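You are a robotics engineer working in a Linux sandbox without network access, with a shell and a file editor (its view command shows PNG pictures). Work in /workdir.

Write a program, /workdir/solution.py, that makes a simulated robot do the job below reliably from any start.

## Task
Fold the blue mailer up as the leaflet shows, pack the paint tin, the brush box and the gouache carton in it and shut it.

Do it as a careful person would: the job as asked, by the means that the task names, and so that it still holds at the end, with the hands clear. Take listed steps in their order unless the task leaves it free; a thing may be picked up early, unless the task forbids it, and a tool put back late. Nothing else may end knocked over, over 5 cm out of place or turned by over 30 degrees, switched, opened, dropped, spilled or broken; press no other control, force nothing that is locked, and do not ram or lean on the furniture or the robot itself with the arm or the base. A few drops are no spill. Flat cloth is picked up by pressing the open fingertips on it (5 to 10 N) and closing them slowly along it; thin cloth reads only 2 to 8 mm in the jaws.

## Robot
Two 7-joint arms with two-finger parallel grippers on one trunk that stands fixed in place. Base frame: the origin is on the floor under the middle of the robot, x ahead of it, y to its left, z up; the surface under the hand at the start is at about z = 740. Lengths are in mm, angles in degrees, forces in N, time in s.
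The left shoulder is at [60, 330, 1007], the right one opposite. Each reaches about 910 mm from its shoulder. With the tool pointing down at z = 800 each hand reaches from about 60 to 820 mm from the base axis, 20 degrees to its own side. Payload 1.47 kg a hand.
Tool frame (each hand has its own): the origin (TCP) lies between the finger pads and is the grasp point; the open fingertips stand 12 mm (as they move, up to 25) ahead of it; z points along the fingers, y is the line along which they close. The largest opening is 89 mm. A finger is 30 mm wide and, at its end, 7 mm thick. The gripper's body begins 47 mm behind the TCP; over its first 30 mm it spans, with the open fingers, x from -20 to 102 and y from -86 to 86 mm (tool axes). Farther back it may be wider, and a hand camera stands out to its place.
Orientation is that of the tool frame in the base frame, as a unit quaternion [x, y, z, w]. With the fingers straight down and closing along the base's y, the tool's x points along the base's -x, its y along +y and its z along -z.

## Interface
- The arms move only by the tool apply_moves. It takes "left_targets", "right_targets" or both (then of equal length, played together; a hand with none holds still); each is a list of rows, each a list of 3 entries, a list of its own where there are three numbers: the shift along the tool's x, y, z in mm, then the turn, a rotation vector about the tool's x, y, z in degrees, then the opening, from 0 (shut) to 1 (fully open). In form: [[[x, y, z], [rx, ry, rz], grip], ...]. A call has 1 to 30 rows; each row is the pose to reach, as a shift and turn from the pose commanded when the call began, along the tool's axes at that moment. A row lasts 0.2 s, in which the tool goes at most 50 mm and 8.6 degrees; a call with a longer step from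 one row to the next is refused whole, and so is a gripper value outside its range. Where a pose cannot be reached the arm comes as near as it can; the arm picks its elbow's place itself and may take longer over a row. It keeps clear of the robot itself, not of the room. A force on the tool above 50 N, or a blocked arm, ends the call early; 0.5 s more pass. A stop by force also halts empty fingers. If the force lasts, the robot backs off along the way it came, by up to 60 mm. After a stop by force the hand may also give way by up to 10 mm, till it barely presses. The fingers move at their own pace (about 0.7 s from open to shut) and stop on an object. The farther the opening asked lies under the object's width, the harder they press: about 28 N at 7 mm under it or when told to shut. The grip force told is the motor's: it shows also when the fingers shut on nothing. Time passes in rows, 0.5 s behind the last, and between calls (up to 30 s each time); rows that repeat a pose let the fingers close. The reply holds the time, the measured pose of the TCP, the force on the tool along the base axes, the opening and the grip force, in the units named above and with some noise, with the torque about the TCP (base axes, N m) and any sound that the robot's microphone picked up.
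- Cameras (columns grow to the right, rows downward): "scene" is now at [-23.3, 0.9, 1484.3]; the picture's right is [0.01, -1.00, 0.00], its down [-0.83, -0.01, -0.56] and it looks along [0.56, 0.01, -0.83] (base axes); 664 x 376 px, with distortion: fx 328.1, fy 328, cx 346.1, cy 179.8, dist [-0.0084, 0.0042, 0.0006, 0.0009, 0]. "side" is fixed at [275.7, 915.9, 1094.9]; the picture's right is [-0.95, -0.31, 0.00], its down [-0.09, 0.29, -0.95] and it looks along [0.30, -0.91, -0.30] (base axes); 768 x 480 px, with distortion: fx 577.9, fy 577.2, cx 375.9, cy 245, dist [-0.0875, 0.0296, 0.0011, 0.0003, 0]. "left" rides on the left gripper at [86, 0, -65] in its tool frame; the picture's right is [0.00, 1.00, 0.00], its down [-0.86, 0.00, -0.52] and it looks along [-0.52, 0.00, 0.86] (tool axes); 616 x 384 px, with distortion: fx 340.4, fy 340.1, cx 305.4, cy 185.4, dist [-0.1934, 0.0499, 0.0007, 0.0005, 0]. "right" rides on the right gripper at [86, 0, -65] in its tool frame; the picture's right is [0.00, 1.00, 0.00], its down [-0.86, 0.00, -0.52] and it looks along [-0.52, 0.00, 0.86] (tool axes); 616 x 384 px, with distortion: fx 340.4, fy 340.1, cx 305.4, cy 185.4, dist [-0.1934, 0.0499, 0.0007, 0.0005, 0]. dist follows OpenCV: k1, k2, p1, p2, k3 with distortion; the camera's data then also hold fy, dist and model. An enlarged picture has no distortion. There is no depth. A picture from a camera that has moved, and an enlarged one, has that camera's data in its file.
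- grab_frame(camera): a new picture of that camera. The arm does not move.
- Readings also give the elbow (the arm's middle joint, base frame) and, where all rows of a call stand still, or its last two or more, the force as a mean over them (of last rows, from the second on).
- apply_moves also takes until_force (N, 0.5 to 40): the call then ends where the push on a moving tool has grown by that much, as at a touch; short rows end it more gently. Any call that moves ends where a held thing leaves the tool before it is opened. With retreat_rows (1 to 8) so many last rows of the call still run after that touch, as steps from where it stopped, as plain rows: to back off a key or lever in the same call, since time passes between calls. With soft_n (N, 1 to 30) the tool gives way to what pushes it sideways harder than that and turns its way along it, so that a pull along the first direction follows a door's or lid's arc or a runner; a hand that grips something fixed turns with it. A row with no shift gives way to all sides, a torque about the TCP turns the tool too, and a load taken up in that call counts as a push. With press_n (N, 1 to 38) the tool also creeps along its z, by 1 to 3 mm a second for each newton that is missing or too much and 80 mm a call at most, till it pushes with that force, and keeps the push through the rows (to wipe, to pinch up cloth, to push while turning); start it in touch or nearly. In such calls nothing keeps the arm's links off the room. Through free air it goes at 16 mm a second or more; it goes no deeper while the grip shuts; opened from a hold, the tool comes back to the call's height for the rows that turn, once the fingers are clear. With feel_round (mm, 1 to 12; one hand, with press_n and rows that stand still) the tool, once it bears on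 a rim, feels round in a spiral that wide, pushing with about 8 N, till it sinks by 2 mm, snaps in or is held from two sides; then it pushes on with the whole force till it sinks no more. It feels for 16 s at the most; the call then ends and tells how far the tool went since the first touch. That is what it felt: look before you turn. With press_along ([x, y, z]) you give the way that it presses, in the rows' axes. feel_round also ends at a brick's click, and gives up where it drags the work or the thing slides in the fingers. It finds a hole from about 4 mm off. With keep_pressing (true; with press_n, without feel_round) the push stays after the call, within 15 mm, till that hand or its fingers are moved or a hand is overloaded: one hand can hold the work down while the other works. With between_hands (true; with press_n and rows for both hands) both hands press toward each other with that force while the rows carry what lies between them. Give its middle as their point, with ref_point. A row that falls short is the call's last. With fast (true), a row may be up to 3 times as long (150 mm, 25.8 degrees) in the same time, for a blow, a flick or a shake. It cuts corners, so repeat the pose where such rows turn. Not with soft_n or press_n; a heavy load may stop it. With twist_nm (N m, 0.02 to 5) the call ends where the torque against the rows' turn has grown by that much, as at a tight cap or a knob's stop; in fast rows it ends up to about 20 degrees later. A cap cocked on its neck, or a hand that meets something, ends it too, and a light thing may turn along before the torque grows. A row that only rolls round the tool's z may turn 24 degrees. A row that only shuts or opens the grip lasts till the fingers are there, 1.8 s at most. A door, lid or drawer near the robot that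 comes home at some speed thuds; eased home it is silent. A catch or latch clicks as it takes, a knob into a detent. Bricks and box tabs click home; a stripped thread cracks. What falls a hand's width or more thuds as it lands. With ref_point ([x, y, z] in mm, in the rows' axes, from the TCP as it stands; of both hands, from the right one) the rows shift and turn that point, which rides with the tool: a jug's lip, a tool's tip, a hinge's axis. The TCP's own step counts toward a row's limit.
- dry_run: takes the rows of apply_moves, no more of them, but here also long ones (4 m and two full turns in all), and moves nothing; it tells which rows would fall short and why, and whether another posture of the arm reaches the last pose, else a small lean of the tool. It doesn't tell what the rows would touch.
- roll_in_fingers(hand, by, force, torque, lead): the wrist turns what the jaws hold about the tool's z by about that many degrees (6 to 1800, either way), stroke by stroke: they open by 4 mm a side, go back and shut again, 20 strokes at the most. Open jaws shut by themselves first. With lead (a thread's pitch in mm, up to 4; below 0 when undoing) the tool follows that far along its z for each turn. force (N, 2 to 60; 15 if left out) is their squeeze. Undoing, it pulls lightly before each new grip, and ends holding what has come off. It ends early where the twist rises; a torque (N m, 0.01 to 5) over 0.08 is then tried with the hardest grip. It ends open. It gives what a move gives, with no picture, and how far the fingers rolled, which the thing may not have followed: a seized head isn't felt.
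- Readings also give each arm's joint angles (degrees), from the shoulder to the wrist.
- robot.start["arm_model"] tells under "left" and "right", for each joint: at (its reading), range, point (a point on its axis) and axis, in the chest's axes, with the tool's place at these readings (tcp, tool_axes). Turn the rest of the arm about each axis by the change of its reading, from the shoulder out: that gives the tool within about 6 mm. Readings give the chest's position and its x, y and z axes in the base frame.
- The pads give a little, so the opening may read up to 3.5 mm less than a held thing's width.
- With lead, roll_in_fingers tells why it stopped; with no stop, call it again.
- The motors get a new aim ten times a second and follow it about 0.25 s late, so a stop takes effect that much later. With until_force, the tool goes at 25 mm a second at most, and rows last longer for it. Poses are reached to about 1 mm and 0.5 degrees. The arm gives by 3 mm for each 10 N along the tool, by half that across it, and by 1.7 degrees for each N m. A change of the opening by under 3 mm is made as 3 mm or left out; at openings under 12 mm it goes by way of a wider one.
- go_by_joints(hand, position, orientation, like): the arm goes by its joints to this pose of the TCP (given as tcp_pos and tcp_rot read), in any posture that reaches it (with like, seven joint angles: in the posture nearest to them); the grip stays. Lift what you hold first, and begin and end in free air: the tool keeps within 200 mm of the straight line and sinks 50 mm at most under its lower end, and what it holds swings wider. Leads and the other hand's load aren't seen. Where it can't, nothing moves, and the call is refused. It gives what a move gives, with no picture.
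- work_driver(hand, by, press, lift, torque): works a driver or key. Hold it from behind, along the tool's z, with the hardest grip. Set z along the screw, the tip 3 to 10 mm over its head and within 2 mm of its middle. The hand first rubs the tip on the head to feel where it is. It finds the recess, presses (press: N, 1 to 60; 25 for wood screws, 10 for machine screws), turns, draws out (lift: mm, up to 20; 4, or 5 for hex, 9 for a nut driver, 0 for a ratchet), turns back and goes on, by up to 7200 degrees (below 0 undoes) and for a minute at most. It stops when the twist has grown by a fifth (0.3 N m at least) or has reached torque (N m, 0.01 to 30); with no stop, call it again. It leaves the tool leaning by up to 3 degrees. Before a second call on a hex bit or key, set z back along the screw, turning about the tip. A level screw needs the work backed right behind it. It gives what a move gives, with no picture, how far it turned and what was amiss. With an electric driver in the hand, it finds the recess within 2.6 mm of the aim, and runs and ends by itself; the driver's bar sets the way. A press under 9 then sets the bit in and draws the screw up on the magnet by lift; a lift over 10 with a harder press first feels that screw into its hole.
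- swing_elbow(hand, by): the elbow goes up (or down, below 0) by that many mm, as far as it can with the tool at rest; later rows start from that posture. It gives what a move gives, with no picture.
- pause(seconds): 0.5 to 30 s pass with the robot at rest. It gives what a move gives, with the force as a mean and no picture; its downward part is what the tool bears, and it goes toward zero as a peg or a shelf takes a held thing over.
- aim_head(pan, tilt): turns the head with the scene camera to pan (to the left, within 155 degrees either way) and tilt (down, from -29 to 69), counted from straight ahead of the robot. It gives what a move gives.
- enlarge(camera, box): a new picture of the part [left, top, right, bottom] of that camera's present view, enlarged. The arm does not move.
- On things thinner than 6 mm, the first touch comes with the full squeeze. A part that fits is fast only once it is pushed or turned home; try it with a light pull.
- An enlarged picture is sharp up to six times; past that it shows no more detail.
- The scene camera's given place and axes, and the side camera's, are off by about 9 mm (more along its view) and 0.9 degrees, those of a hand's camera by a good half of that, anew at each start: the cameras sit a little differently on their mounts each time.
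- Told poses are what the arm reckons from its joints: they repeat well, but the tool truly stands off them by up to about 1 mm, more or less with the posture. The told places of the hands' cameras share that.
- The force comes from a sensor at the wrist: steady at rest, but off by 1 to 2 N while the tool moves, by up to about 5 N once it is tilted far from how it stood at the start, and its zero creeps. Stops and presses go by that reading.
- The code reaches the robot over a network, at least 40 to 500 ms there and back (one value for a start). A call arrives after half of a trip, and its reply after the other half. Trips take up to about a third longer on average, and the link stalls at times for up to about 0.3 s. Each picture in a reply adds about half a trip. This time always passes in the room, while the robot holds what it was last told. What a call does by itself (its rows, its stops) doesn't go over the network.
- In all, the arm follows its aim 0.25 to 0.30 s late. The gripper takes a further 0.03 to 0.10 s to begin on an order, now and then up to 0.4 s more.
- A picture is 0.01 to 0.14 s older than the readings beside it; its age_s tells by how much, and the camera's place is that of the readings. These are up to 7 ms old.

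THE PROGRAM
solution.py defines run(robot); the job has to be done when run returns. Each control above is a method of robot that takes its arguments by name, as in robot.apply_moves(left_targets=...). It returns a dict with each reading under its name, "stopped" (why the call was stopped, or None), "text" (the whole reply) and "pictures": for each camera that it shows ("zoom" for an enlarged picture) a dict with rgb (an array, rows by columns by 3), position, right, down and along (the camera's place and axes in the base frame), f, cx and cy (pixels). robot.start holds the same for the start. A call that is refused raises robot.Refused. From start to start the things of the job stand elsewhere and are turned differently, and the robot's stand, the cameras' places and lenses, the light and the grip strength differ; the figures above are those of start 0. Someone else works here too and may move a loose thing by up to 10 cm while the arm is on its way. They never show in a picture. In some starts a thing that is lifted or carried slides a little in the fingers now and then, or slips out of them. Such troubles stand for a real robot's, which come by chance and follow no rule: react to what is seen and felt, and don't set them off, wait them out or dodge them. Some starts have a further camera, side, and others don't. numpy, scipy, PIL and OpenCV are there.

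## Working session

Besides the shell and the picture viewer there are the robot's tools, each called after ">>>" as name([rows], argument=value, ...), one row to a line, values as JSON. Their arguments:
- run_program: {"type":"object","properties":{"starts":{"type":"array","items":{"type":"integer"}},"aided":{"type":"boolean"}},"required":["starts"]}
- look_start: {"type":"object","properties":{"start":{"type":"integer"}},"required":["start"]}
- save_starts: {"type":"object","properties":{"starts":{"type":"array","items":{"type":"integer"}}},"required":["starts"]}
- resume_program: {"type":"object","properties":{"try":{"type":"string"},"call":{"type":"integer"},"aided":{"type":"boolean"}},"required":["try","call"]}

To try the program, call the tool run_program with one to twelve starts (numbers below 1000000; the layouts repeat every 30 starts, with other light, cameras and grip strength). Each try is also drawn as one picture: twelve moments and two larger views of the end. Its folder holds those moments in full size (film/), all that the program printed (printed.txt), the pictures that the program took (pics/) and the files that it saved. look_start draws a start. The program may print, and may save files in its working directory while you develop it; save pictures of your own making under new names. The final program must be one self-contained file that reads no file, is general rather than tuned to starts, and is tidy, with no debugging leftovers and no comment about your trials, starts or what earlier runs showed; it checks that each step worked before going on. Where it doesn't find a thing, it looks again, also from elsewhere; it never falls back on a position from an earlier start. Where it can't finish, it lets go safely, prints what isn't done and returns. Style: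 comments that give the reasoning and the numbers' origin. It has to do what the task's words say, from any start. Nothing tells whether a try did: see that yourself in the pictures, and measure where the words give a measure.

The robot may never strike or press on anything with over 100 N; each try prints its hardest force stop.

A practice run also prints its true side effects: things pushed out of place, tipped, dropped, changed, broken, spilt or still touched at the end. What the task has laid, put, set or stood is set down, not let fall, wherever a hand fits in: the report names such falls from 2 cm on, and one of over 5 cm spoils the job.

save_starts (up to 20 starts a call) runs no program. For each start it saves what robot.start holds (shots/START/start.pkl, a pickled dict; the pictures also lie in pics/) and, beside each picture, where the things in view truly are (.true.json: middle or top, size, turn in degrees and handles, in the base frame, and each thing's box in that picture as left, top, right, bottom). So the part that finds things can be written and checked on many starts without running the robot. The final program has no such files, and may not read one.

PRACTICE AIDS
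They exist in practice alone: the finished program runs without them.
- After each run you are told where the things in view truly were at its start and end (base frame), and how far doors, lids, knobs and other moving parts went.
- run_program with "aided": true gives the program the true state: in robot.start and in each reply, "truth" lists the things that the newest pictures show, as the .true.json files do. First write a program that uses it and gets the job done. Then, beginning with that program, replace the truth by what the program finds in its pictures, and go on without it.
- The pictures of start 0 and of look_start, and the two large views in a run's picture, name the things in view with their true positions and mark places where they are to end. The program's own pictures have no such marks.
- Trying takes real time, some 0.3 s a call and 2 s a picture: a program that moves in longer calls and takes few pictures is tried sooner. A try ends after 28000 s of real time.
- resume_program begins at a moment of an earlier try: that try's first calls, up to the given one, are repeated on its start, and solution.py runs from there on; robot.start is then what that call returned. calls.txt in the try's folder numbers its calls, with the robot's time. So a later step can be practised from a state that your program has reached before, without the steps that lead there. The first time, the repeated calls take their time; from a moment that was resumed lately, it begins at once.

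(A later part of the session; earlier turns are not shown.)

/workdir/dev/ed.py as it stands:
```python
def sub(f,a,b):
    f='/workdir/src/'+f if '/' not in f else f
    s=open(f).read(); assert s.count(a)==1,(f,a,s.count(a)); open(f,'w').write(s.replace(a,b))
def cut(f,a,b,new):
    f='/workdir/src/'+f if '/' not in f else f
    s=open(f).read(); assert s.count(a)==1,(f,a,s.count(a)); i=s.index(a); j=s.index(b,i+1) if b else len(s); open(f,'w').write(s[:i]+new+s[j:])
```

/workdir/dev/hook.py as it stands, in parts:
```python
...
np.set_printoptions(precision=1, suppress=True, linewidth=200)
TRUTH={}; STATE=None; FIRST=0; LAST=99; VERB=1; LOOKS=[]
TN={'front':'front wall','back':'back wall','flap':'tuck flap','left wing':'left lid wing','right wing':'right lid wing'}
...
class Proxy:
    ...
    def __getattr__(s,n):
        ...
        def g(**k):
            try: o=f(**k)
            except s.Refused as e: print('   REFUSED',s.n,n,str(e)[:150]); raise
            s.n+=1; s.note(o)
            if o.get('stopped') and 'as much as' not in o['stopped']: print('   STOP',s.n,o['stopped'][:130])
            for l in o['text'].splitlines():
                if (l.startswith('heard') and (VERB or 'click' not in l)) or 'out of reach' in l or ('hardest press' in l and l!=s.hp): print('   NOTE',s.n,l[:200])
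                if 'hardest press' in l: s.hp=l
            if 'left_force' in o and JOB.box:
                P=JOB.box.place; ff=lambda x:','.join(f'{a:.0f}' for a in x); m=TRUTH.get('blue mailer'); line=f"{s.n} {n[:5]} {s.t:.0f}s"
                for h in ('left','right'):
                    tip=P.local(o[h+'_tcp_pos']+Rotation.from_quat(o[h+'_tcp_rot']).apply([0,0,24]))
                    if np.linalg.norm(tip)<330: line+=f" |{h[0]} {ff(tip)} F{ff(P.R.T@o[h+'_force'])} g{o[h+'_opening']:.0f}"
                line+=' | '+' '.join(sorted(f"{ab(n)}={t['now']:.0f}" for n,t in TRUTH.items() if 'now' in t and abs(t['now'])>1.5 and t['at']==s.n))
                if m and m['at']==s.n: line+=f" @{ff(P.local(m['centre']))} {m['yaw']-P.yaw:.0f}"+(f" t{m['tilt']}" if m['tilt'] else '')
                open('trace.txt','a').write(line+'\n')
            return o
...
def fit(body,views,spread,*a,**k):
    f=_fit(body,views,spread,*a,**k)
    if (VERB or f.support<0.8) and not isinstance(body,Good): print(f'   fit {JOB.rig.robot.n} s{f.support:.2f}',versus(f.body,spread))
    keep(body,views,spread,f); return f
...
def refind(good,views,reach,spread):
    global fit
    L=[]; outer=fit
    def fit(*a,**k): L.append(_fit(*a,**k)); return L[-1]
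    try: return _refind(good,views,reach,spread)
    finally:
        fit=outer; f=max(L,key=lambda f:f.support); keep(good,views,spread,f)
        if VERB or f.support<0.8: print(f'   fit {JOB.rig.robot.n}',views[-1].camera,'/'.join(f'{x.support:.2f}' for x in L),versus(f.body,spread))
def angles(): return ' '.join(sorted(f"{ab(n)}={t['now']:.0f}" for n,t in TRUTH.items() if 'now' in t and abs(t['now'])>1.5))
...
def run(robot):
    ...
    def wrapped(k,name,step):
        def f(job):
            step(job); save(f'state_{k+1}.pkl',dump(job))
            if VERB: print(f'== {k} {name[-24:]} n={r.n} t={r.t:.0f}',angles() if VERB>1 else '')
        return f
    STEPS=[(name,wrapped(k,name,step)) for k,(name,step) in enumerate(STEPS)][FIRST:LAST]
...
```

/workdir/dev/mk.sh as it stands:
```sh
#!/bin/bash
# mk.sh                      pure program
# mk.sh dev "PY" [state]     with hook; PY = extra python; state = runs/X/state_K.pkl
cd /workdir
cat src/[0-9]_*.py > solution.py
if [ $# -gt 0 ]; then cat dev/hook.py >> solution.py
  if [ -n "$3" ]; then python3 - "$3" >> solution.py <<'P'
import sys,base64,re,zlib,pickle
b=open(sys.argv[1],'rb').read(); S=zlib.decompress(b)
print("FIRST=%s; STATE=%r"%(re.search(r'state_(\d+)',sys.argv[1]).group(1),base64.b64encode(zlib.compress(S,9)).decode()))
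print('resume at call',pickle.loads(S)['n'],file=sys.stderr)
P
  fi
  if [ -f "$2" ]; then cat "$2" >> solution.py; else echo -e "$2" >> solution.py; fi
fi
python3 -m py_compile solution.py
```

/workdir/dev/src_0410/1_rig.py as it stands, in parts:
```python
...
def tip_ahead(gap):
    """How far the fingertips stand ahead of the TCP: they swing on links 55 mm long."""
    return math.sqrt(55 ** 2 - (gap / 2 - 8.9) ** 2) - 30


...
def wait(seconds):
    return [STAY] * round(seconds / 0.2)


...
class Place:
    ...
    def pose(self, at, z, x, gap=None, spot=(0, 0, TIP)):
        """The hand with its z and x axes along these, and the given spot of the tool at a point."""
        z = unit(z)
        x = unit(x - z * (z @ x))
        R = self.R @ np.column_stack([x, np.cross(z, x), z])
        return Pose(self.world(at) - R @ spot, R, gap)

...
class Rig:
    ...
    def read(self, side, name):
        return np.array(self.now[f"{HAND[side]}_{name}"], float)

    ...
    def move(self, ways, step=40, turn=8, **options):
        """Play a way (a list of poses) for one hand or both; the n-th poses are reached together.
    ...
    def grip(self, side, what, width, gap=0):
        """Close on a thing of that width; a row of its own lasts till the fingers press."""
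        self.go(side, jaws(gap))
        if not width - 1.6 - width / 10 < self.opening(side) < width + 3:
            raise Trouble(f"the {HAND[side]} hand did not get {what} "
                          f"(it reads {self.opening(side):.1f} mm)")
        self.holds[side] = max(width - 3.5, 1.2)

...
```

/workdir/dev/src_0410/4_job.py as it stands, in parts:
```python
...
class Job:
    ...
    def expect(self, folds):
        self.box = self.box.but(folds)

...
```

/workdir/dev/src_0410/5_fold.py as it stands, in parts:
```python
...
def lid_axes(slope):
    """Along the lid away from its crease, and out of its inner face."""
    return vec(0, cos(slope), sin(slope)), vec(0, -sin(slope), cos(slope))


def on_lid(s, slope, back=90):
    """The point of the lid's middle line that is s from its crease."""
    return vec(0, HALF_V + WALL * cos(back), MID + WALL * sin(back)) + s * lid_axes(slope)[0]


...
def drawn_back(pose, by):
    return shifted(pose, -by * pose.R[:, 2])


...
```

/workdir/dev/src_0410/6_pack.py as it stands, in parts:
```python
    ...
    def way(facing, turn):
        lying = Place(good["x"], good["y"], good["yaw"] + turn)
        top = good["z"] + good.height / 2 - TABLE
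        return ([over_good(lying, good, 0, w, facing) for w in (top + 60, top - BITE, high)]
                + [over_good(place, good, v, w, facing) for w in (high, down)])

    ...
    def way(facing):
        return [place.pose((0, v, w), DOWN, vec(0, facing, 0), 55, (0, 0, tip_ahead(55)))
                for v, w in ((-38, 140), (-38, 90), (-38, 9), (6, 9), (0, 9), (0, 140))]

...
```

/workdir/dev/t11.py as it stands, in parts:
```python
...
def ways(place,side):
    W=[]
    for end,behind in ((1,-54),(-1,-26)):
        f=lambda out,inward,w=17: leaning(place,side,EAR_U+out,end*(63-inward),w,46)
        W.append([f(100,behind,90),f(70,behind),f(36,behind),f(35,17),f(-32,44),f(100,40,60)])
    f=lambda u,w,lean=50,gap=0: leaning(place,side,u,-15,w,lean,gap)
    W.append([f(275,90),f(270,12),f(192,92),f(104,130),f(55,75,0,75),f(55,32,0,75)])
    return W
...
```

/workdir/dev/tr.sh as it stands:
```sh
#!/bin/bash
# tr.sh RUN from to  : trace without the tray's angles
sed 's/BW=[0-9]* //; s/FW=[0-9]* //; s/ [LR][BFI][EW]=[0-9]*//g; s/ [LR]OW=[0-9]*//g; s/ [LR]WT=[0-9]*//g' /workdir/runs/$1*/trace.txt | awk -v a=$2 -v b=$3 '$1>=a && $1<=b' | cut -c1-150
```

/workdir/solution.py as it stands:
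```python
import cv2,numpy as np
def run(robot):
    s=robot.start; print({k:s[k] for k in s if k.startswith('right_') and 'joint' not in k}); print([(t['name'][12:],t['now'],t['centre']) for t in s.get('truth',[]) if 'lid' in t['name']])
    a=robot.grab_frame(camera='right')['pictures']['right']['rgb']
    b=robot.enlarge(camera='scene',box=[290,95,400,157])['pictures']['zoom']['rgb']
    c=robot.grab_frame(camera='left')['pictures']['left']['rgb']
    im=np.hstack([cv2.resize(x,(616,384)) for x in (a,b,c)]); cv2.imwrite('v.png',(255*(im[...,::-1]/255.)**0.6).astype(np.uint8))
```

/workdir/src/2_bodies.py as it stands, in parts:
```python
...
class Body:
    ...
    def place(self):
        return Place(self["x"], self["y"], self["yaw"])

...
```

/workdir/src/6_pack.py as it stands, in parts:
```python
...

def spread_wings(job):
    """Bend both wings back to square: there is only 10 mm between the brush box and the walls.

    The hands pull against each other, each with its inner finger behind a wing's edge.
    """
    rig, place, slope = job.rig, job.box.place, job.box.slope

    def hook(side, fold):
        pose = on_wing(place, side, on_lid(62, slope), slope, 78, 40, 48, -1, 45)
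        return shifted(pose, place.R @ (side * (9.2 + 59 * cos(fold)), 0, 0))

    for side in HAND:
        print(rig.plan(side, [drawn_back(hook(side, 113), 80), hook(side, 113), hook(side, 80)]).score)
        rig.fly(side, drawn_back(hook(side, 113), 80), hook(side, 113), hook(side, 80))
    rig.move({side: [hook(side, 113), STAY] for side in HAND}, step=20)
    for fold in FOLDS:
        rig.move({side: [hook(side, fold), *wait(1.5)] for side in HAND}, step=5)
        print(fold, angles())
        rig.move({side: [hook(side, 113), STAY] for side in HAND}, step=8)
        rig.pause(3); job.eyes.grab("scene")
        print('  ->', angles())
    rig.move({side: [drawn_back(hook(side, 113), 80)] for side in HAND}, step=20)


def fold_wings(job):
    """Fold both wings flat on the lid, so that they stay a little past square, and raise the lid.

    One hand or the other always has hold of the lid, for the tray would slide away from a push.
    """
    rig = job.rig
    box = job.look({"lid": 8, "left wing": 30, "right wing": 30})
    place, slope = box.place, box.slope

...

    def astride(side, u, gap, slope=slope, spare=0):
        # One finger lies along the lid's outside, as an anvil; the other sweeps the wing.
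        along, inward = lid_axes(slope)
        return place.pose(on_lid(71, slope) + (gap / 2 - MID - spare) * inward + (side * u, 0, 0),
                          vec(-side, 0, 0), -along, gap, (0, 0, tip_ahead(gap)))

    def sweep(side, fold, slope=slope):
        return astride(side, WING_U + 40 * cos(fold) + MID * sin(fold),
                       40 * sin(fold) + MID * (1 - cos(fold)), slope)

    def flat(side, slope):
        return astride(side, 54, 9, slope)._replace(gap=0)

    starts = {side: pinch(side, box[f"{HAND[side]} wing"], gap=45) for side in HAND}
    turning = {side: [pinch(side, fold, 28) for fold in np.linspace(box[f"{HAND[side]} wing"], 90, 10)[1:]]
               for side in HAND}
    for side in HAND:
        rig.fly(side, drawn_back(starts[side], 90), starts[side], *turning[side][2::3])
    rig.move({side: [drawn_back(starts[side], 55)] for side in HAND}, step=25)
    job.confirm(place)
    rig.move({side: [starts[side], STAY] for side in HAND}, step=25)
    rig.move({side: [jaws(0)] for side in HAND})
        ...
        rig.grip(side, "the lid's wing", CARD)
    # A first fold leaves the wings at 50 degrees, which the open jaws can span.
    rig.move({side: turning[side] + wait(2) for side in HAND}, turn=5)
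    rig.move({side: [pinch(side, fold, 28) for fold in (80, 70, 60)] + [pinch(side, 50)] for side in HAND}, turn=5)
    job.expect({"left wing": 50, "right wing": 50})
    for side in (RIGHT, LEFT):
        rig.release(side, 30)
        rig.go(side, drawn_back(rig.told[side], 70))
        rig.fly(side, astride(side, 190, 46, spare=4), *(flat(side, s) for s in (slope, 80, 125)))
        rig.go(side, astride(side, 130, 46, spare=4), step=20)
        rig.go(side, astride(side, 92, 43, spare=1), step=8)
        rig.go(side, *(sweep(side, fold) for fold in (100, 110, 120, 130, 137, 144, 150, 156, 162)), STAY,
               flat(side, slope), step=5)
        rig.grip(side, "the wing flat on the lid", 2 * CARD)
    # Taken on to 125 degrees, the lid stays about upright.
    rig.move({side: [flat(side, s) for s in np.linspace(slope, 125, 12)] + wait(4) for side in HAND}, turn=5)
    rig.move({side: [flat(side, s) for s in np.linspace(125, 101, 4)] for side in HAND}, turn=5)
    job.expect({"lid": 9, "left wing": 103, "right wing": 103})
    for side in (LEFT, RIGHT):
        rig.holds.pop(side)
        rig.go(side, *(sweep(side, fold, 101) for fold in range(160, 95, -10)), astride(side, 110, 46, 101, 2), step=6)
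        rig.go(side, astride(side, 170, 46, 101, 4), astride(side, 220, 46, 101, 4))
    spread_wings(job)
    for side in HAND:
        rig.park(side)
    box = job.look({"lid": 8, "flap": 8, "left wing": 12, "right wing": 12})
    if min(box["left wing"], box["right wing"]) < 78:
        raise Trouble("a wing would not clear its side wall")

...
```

View /workdir/runs/069_start0/v.png

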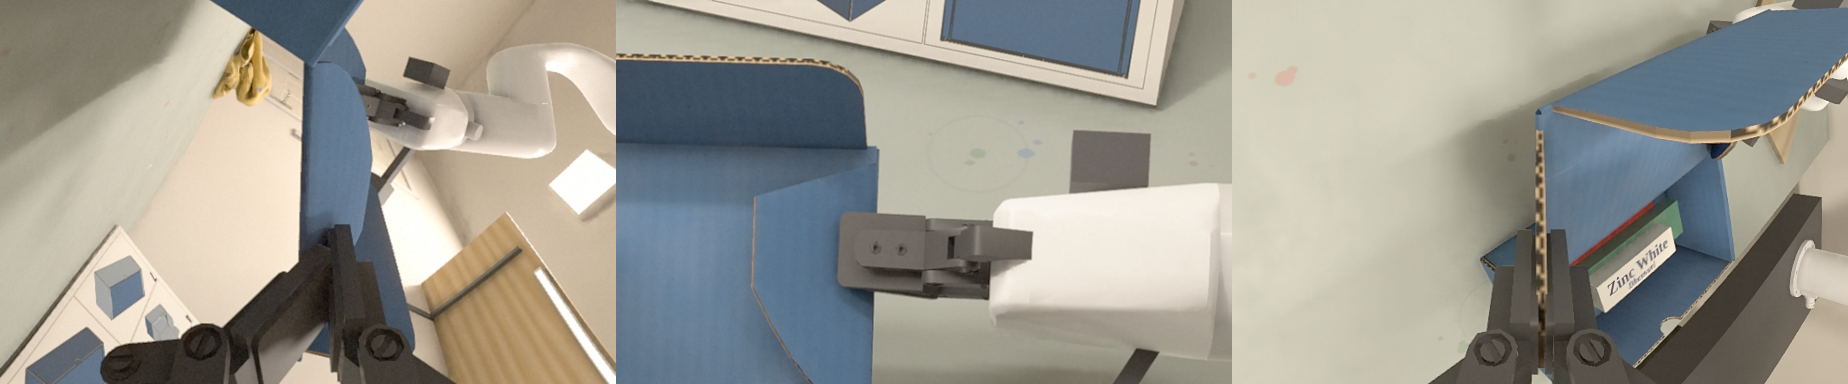

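```bash
cd /workdir; export OMP_NUM_THREADS=1; python3 - <<'E'
exec(open('dev/ed.py').read())
f='6_pack.py'
cut(f,'    def astride(side, u, gap, slope=slope, spare=0):','    starts = {side','''    def astride(side, u, height, slope=slope, spare=4):
        # One finger sweeps the wing, this high over the lid; the other lies behind it as an anvil.
        along, inward = lid_axes(slope)
        gap = height + CARD + spare
        return place.pose(on_lid(71, slope) + (gap / 2 - MID - spare) * inward + (side * u, 0, 0),
                          vec(-side, 0, 0), -along, gap, (0, 0, tip_ahead(gap)))

    def sweeping(side, slope=slope):
        # The anvil must not slide under load, or it curls up: so the hand first goes all the way
        # in, on the wing's arc, and only then shuts.
        return ([astride(side, 135, 38, slope)]
                + [astride(side, WING_U + 46 * cos(fold), 46 * sin(fold) - 1, slope) for fold in range(70, 131, 15)]
                + [astride(side, 61, height, slope, 0) for height in (30, 24, 18, 12)])

    def flat(side, slope):
        return astride(side, 61, 6, slope, 0)._replace(gap=0)

''')
cut(f,'        rig.fly(side, astride(side, 190, 46, spare=4)','        rig.grip(side, "the wing flat','''        rig.fly(side, astride(side, 190, 38), *(flat(side, s) for s in (slope, 80, 125)))
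        rig.go(side, sweeping(side)[0], step=20)
        rig.go(side, *sweeping(side), STAY, flat(side, slope), step=7)
''')
cut(f,'        rig.go(side, *(sweep(side, fold, 101)','    spread_wings(job)','''        rig.go(side, *sweeping(side, 101)[::-1], step=8)
        rig.go(side, astride(side, 220, 38, 101))
''')
E
dev/mk.sh dev "TRIES=1; FOLDS=(90,86,82,78)" runs/067_start0/state_12.pkl
```

```text
resume at call 290
```

>>> resume_program(try="067_start0", call=290, aided=true)

```text
start 0: the program ran to its end; ended at 794 s after 81 calls; force stops 0; side effects: none; picture: runs/070_start0/film.png
truly, at the start (base frame, mm): blue mailer middle [510.0, 226.0, 741.0], turned -120.0 degrees; paint tin middle [546.0, -226.0, 757.0], turned -57.0 degrees; blue mailer inside top [514.0, 224.0, 743.0], turned -120.0 degrees; brush box middle [480.0, -268.0, 757.0], turned -57.0 degrees; gouache carton middle [424.0, -304.0, 757.0], turned -57.0 degrees; blue mailer right front ear middle [365.0, 163.0, 741.0], turned to -0.0 degrees (shut 90.0, open 0.0); blue mailer right outer wall middle [441.0, 107.0, 741.0], turned to 0.0 degrees (shut 90.0, open 0.0); blue mailer right wall top middle [422.0, 74.0, 741.0], turned to 0.0 degrees (shut 90.0, open 0.0); blue mailer front wall middle [427.0, 274.0, 741.0], turned to 0.0 degrees (shut 90.0, open 0.0); goods board middle [487.0, -264.0, 744.0], turned -57.0 degrees; blue mailer right inner wall middle [404.0, 42.0, 741.0], turned to 0.0 degrees (shut 90.0, open 0.0); blue mailer right back ear middle [529.0, 69.0, 741.0], turned to 0.0 degrees (shut 90.0, open 0.0); blue mailer back wall middle [594.0, 178.0, 741.0], turned to -0.0 degrees (shut 90.0, open 0.0); blue mailer left front ear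 middle [492.0, 384.0, 741.0], turned to -0.0 degrees (shut 90.0, open 0.0); blue mailer left outer wall middle [579.0, 346.0, 741.0], turned to 0.0 degrees (shut 90.0, open 0.0); blue mailer right lid wing middle [617.0, 29.0, 741.0], turned to 0.0 degrees (shut 90.0, open 0.0)
truly, at the end (base frame, mm): blue mailer middle [444.0, 142.0, 741.0], turned -90.0 degrees; paint tin middle [444.0, 141.0, 751.0], turned -90.0 degrees; brush box middle [445.0, 145.0, 767.0], turned -91.0 degrees; gouache carton middle [445.0, 144.0, 783.0], turned -91.0 degrees; goods board middle [487.0, -264.0, 744.0], turned -57.0 degrees; blue mailer left wall top middle [445.0, 242.0, 811.0], turned to 83.1 degrees (shut 90.0, open 0.0); blue mailer left front ear middle [410.0, 243.0, 775.0], turned to 89.5 degrees (shut 90.0, open 0.0); blue mailer left outer wall middle [445.0, 246.0, 776.0], turned to 89.6 degrees (shut 90.0, open 0.0); blue mailer left lid wing middle [445.0, 235.0, 782.0], turned to 89.2 degrees (shut 90.0, open 0.0); blue mailer left inner wall middle [445.0, 239.0, 777.0], turned to 96.2 degrees (shut 90.0, open 0.0); blue mailer right wall top middle [443.0, 42.0, 811.0], turned to 79.4 degrees (shut 90.0, open 0.0); blue mailer lid middle [444.0, 142.0, 808.0], turned to 91.1 degrees (shut 90.0, open 0.0); blue mailer right outer wall middle [443.0, 39.0, 776.0], turned to 89.7 degrees (shut 90.0, open 0.0); blue mailer right front ear middle [409.0, 42.0, 775.0], turned to 89.6 degrees (shut 90.0, open 0.0); blue mailer right inner wall middle [443.0, 46.0, 778.0], turned to 99.9 degrees (shut 90.0, open 0.0); blue mailer right lid wing middle [444.0, 50.0, 782.0], turned to 89.2 degrees (shut 90.0, open 0.0)
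truly, parts that move: blue mailer right front ear turns from 90 (shut) to 0 (open) degrees: -0 at the start, -0 to 89.6 on the way, 89.6 at the end; blue mailer right outer wall turns from 90 (shut) to 0 (open) degrees: 0 at the start, 0 to 89.7 on the way, 89.7 at the end; blue mailer right wall top turns from 90 (shut) to 0 (open) degrees: 0 at the start, 0 to 79.5 on the way, 79.4 at the end; blue mailer front wall turns from 90 (shut) to 0 (open) degrees: 0 at the start, 0 to 90.2 on the way, 89.3 at the end; blue mailer right inner wall turns from 90 (shut) to 0 (open) degrees: 0 at the start, 0 to 99.9 on the way, 99.9 at the end; blue mailer right back ear turns from 90 (shut) to 0 (open) degrees: 0 at the start, 0 to 89.6 on the way, 89.6 at the end; blue mailer back wall turns from 90 (shut) to 0 (open) degrees: -0 at the start, -0 to 91.1 on the way, 91.1 at the end; blue mailer left front ear turns from 90 (shut) to 0 (open) degrees: -0 at the start, -0 to 89.5 on the way, 89.5 at the end
   fit 291 s0.92 (445,140,-90) e(2,2,-0) lid=-56/-57? LW=-3/-1 RW=-5/0
   fit 295 s0.92 (446,140,-90) e(3,2,-0)
2.734667694802715
20.0
90 BW=90 FW=90 LBE=90 LFE=90 LIW=96 LLW=93 LOW=90 LWT=83 RBE=90 RFE=90 RIW=100 RLW=88 ROW=90 RWT=80 TF=70 lid=6
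  -> BW=90 FW=90 LBE=90 LFE=90 LIW=96 LLW=93 LOW=90 LWT=83 RBE=90 RFE=90 RIW=100 RLW=88 ROW=90 RWT=80 TF=70 lid=6
86 BW=90 FW=90 LBE=90 LFE=90 LIW=96 LLW=89 LOW=90 LWT=83 RBE=90 RFE=90 RIW=100 RLW=84 ROW=90 RWT=80 TF=70 lid=5
  -> BW=90 FW=90 LBE=90 LFE=90 LIW=96 LLW=89 LOW=90 LWT=83 RBE=90 RFE=90 RIW=100 RLW=84 ROW=90 RWT=80 TF=70 lid=5
82 BW=90 FW=90 LBE=90 LFE=90 LIW=96 LLW=85 LOW=90 LWT=83 RBE=90 RFE=90 RIW=100 RLW=81 ROW=90 RWT=80 TF=70 lid=5
  -> BW=90 FW=90 LBE=90 LFE=90 LIW=96 LLW=85 LOW=90 LWT=83 RBE=90 RFE=90 RIW=100 RLW=84 ROW=90 RWT=80 TF=70 lid=5
78 BW=90 FW=90 LBE=90 LFE=90 LIW=96 LLW=82 LOW=90 LWT=83 RBE=90 RFE=90 RIW=100 RLW=76 ROW=90 RWT=80 TF=70 lid=5
  -> BW=90 FW=90 LBE=90 LFE=90 LIW=96 LLW=84 LOW=90 LWT=83 RBE=90 RFE=90 RIW=100 RLW=84 ROW=90 RWT=80 TF=70 lid=5
   fit 351 s0.80 (446,144,-90) e(2,2,-0) lid=4/5 flap=68/70 LW=84/84 RW=107/84
== 12 folding the lid's wings n=351 t=738 
   fit 352 s0.79 (446,144,-90) e(2,2,-0) lid=5/5 flap=69/70 RW=107/84
   fit 356 s0.79 (446,144,-90) e(2,2,-0) RW=107/84
   STOP 364 stopped in row 6 (right hand): the held thing left the tool; the commanded pose is now the measured one
   fit 371 s0.95 (446,144,-90) e(2,2,-0) lid=94/91
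== 13 shutting the lid n=371 t=793 
The mailer is folded, packed and shut.
BW=91 FW=89 LBE=90 LFE=90 LIW=96 LLW=89 LOW=90 LWT=83 RBE=90 RFE=90 RIW=100 RLW=89 ROW=90 RWT=79 TF=88 lid=91
```

```bash
cd /workdir; dev/tr.sh 070 304 400
```

```text
304 apply 617s |l -109,109,128 F-0,2,6 g3 |r 151,97,181 F0,1,-1 g30 | LLW=50 RLW=49 TF=70 lid=-57 @-0,-4,1 0
305 go_by 621s |l -109,109,128 F-0,2,6 g3 | LLW=50 RLW=49 TF=70 lid=-57 @-0,-4,1 0
306 go_by 622s |l -109,109,128 F-0,1,6 g3 |r 190,109,125 F1,1,-1 g30 | LLW=50 RLW=49 TF=70 lid=-57 @-0,-4,1 0
307 apply 624s |l -109,109,128 F0,1,5 g3 |r 135,110,124 F1,1,-2 g45 | LLW=50 RLW=49 TF=70 lid=-57 @-0,-4,1 0
308 apply 629s |l -110,109,128 F-1,-0,6 g3 |r 62,117,113 F1,1,-1 g7 | LLW=50 RLW=172 TF=70 lid=-56 @-0,-5,2 0
309 apply 630s |l -110,109,128 F-1,0,6 g3 |r 62,117,113 F1,1,-1 g7 | LLW=50 RLW=172 TF=70 lid=-56 @-0,-5,2 0
310 apply 632s |l -110,109,128 F-0,1,0 g30 |r 62,118,113 F1,-0,1 g7 | LLW=49 RLW=172 TF=70 lid=-56 @-1,-4,2 0
311 apply 633s |l -150,97,179 F-0,0,-0 g30 |r 62,118,113 F1,1,1 g7 | LLW=49 RLW=172 TF=70 lid=-55 @-1,-4,1 0
312 go_by 635s |r 62,118,113 F1,0,2 g7 | LLW=49 RLW=172 TF=70 lid=-55 @-1,-4,1 0
313 go_by 639s |l -189,110,125 F-1,1,-0 g30 |r 62,118,113 F1,0,2 g7 | LLW=49 RLW=172 TF=70 lid=-55 @-1,-4,1 0
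314 apply 640s |l -134,110,124 F-1,1,-0 g45 |r 62,118,113 F0,1,2 g7 | LLW=49 RLW=172 TF=70 lid=-55 @-1,-4,1 0
315 apply 646s |l -62,118,112 F-3,1,-0 g7 |r 61,118,113 F1,0,2 g7 | LLW=172 RLW=172 TF=70 lid=-55 @-2,-4,2 -1
316 apply 647s |l -62,118,112 F-3,2,-0 g7 |r 61,118,113 F1,0,2 g7 | LLW=172 RLW=172 TF=70 lid=-55 @-2,-4,1 -1
317 apply 654s |l -63,18,128 F-4,1,4 g7 |r 61,17,129 F1,-2,6 g7 | LLW=172 RLW=172 TF=70 lid=38 @-1,-3,3 0 t1
318 apply 657s |l -62,18,128 F-4,1,4 g7 |r 61,17,129 F2,-1,6 g7 | LLW=172 RLW=172 TF=70 lid=38 @-1,-3,3 0 t1
319 apply 659s |l -62,45,140 F-3,1,4 g7 |r 61,44,142 F2,-1,7 g7 | LLW=172 RLW=172 TF=70 lid=13 @-1,-3,2 0 t1
320 apply 664s |l -135,30,136 F-1,2,0 g45 |r 61,45,142 F3,-1,6 g7 | LLW=103 RLW=172 TF=70 lid=13 @-1,-3,2 0 t1
321 apply 665s |l -219,31,137 F-1,1,-0 g45 |r 61,45,142 F3,-1,6 g7 | LLW=103 RLW=172 TF=70 lid=13 @-1,-3,2 0 t1
322 apply 669s |l -219,31,137 F-1,1,-0 g45 |r 134,31,137 F1,1,-1 g45 | LLW=103 RLW=104 TF=70 lid=7 @-2,-2,1 0
323 apply 671s |l -219,31,137 F-1,1,-0 g45 |r 219,30,136 F1,1,-1 g45 | LLW=103 RLW=104 @-2,-2,1 0
324 go_by 673s |r 219,30,136 F1,1,-1 g45 | LLW=103 RLW=104 TF=70 lid=7 @-2,-2,1 0
325 go_by 678s |l -98,-50,285 F0,1,1 g45 |r 219,30,136 F0,1,-1 g45 | LLW=103 RLW=104 TF=70 lid=7 @-2,-2,1 0
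326 go_by 680s |l -97,-50,173 F0,0,0 g45 |r 219,30,136 F1,1,-1 g45 | LLW=103 RLW=104 TF=70 lid=7 @-2,-2,1 0
327 go_by 682s |l -97,-50,174 F0,0,1 g45 | LLW=103 RLW=104 TF=70 lid=7 @-2,-2,1 0
328 go_by 686s |l -97,-50,174 F0,1,1 g45 |r 97,-50,173 F1,-0,-2 g45 | LLW=103 RLW=104 TF=70 lid=7 @-2,-2,1 0
329 apply 688s |l -86,12,124 F1,-0,0 g45 |r 86,12,124 F0,-0,-2 g45 | LLW=103 RLW=104 TF=70 lid=7 @-2,-2,1 0
330 apply 691s |l -109,12,124 F0,0,1 g45 |r 109,12,124 F1,-0,-2 g45 | LLW=93 RLW=88 lid=6 @-2,-2,1 0
331 apply 693s |l -86,12,124 F0,0,1 g45 |r 86,12,124 F1,-0,-2 g45 | LLW=93 RLW=88 TF=70 lid=6 @-2,-2,1 0
332 pause 697s |l -86,12,124 F0,0,1 g45 |r 86,12,124 F1,-0,-2 g45 | LLW=93 RLW=88 TF=70 lid=6 @-2,-2,1 0
334 apply 701s |l -113,12,124 F1,1,0 g45 |r 113,12,124 F0,-0,-2 g45 | LLW=89 RLW=84 lid=5 @-2,-2,1 0
335 apply 702s |l -86,12,124 F0,1,0 g45 |r 86,12,124 F1,-0,-2 g45 | LLW=89 RLW=84 TF=70 lid=5 @-2,-2,1 0
336 pause 706s |l -86,12,124 F0,1,0 g45 |r 86,12,124 F1,-0,-2 g45 | LLW=89 RLW=84 TF=70 lid=5 @-2,-2,1 0
338 apply 710s |l -118,12,124 F1,0,1 g45 |r 117,12,124 F1,-0,-2 g45 | LLW=85 RLW=81 lid=5 @-2,-2,1 0
339 apply 712s |l -86,12,124 F0,1,0 g45 |r 86,12,123 F1,0,-2 g45 | LLW=85 RLW=84 TF=70 lid=5 @-2,-2,1 0
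340 pause 716s |l -87,12,124 F0,1,0 g45 |r 86,12,123 F1,0,-2 g45 | LLW=85 RLW=84 TF=70 lid=5 @-2,-2,1 0
342 apply 720s |l -121,12,124 F0,0,1 g45 |r 121,12,124 F1,-0,-2 g45 | LLW=82 RLW=76 lid=5 @-2,-2,1 0
343 apply 722s |l -86,12,124 F0,1,0 g45 |r 86,12,124 F1,0,-2 g45 | LLW=84 RLW=84 TF=70 lid=5 @-2,-2,1 0
344 pause 726s |l -86,12,124 F0,1,0 g45 |r 86,12,124 F1,0,-2 g45 | LLW=84 RLW=84 TF=70 lid=5 @-2,-2,1 0
346 apply 728s |l -98,-51,172 F1,1,0 g45 |r 98,-51,173 F1,-0,-2 g45 | LLW=84 RLW=84 TF=70 lid=5 @-2,-2,1 0
347 go_by 730s |l -98,-50,286 F0,1,1 g45 |r 98,-50,173 F0,-0,-2 g45 | LLW=84 RLW=84 TF=70 lid=5 @-2,-2,1 0
348 go_by 734s |r 97,-50,173 F1,-0,-2 g45 | LLW=84 RLW=84 TF=70 lid=5 @-2,-2,1 0
349 go_by 736s |r 97,-51,286 F1,-0,-2 g45 | LLW=84 RLW=84 TF=70 lid=5 @-2,-2,1 0
350 go_by 738s | LLW=84 RLW=84 TF=70 lid=5 @-2,-2,1 0
353 apply 741s | LLW=84 RLW=84 TF=70 lid=5 @2,-2,1 0
354 go_by 745s |l -234,-15,145 F0,0,0 g0 | LLW=84 RLW=84 TF=70 lid=5 @2,-2,1 0
355 apply 746s |l -144,-15,95 F0,0,0 g0 | LLW=84 RLW=84 TF=70 lid=5 @2,-2,1 0
357 apply 748s |l -111,-15,79 F-0,-0,0 g0 | LLW=84 RLW=84 TF=70 lid=5 @2,-2,1 0
358 apply 750s |l -111,-15,69 F-0,0,0 g0 | LLW=84 RLW=84 TF=70 lid=5 @2,-2,1 0
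359 apply 753s |l -111,-15,68 F-1,-5,12 g0 | LLW=84 RLW=84 TF=70 lid=5 @2,-2,1 0
360 apply 754s |l -111,-14,68 F-1,-5,12 g0 | LLW=84 RLW=84 TF=70 lid=5 @2,-2,1 0
361 go_by 759s |l -111,-14,68 F-0,-4,13 g0 |r 166,38,268 F0,0,-1 g58 | LLW=84 RLW=84 TF=70 lid=5 @2,-2,1 0
362 apply 761s |l -111,-14,68 F-1,-4,13 g0 |r 15,37,199 F0,-0,-0 g58 | LLW=84 RLW=84 TF=72 lid=5 @2,-2,1 0
363 apply 767s |l -111,-13,68 F-1,-3,12 g0 |r 15,-19,93 F3,-0,7 g61 | LLW=89 RLW=89 TF=120 lid=61 @2,-2,1 0
364 apply 769s |l -111,-13,68 F-1,-3,12 g0 |r 16,-38,84 F1,2,1 g58 | LLW=89 RLW=89 TF=101 lid=76 @2,-2,1 0
365 apply 772s |l -111,-13,68 F-1,-3,12 g0 |r 15,-52,66 F2,1,6 g58 | LLW=89 RLW=89 TF=88 lid=91 @2,-2,1 0
366 pause 780s |l -111,-13,68 F-1,-2,11 g0 |r 15,-52,66 F2,1,6 g58 | LLW=89 RLW=89 TF=88 lid=91 @2,-2,1 0
367 apply 783s |l -111,-13,68 F-1,-2,11 g0 |r 15,-53,139 F0,1,-0 g58 | LLW=89 RLW=89 TF=88 lid=91 @2,-2,1 0
368 apply 784s |l -173,-16,160 F0,0,0 g0 |r 15,-53,139 F1,1,-1 g58 | LLW=89 RLW=89 TF=88 lid=91 @2,-2,1 0
369 go_by 788s |r 15,-53,139 F0,0,-0 g58 | LLW=89 RLW=89 TF=88 lid=91 @2,-2,1 0
370 go_by 793s | LLW=89 RLW=89 lid=91 @2,-2,1 0
```

```bash
cd /workdir; export OMP_NUM_THREADS=1; python3 - <<'E'
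exec(open('dev/ed.py').read())
f='6_pack.py'
cut(f,'''    for side in HAND:
        print(rig.plan''','def fold_wings(','''    ways = {side: [drawn_back(hook(side, 113), 80), hook(side, 113), hook(side, 87)] for side in HAND}
    for side in HAND:
        rig.fly(side, *ways[side])
    rig.move({side: [way[1], STAY] for side, way in ways.items()}, step=20)
    rig.move({side: [way[2], *wait(0.6), way[1]] for side, way in ways.items()}, step=6)
    rig.move({side: [way[0]] for side, way in ways.items()}, step=20)
    job.expect({"left wing": 88, "right wing": 88})


''')
h='/workdir/dev/hook.py'
sub(h,"TRUTH={};","""import builtins as _bi
def print(*a,**k):
    t=' '.join(map(str,a)); open('log.txt','a').write(t+'\\n')
    if VERB or not t.startswith(('   fit','==','   NOTE')) and 'left the tool' not in t or 'hardest' in t or 'thud' in t: _bi.print(t)
TRUTH={};""")
s=open(h).read()
s=s.replace("if (l.startswith('heard') and (VERB or 'click' not in l))","if l.startswith('heard')").replace("if (VERB or f.support<0.8) and not isinstance(body,Good): print","if not isinstance(body,Good): print").replace("if VERB or f.support<0.8: print","print").replace("if VERB: print(f'== ","print(f'== ")
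s=s.replace("def f(job):\n            step(job);","def f(job):\n            try: step(job)\n            except Trouble: print('   at call',r.n,angles()); raise\n           ")
open(h,'w').write(s)
E
tail -12 dev/hook.py; dev/mk.sh dev "TRIES=2; VERB=0"
```

```text
def run(robot):
    global JOB,Job,STEPS
    r=Proxy(robot); JOB=restore(r,_pk.loads(_zl.decompress(_b64.b64decode(STATE)))) if STATE else Job(r); Job=lambda robot:JOB
    def wrapped(k,name,step):
        def f(job):
            try: step(job)
            except Trouble: print('   at call',r.n,angles()); raise
            save(f'state_{k+1}.pkl',dump(job))
            print(f'== {k} {name[-24:]} n={r.n} t={r.t:.0f}',angles() if VERB>1 else '')
        return f
    STEPS=[(name,wrapped(k,name,step)) for k,(name,step) in enumerate(STEPS)][FIRST:LAST]
    _run(r); print(angles())
```

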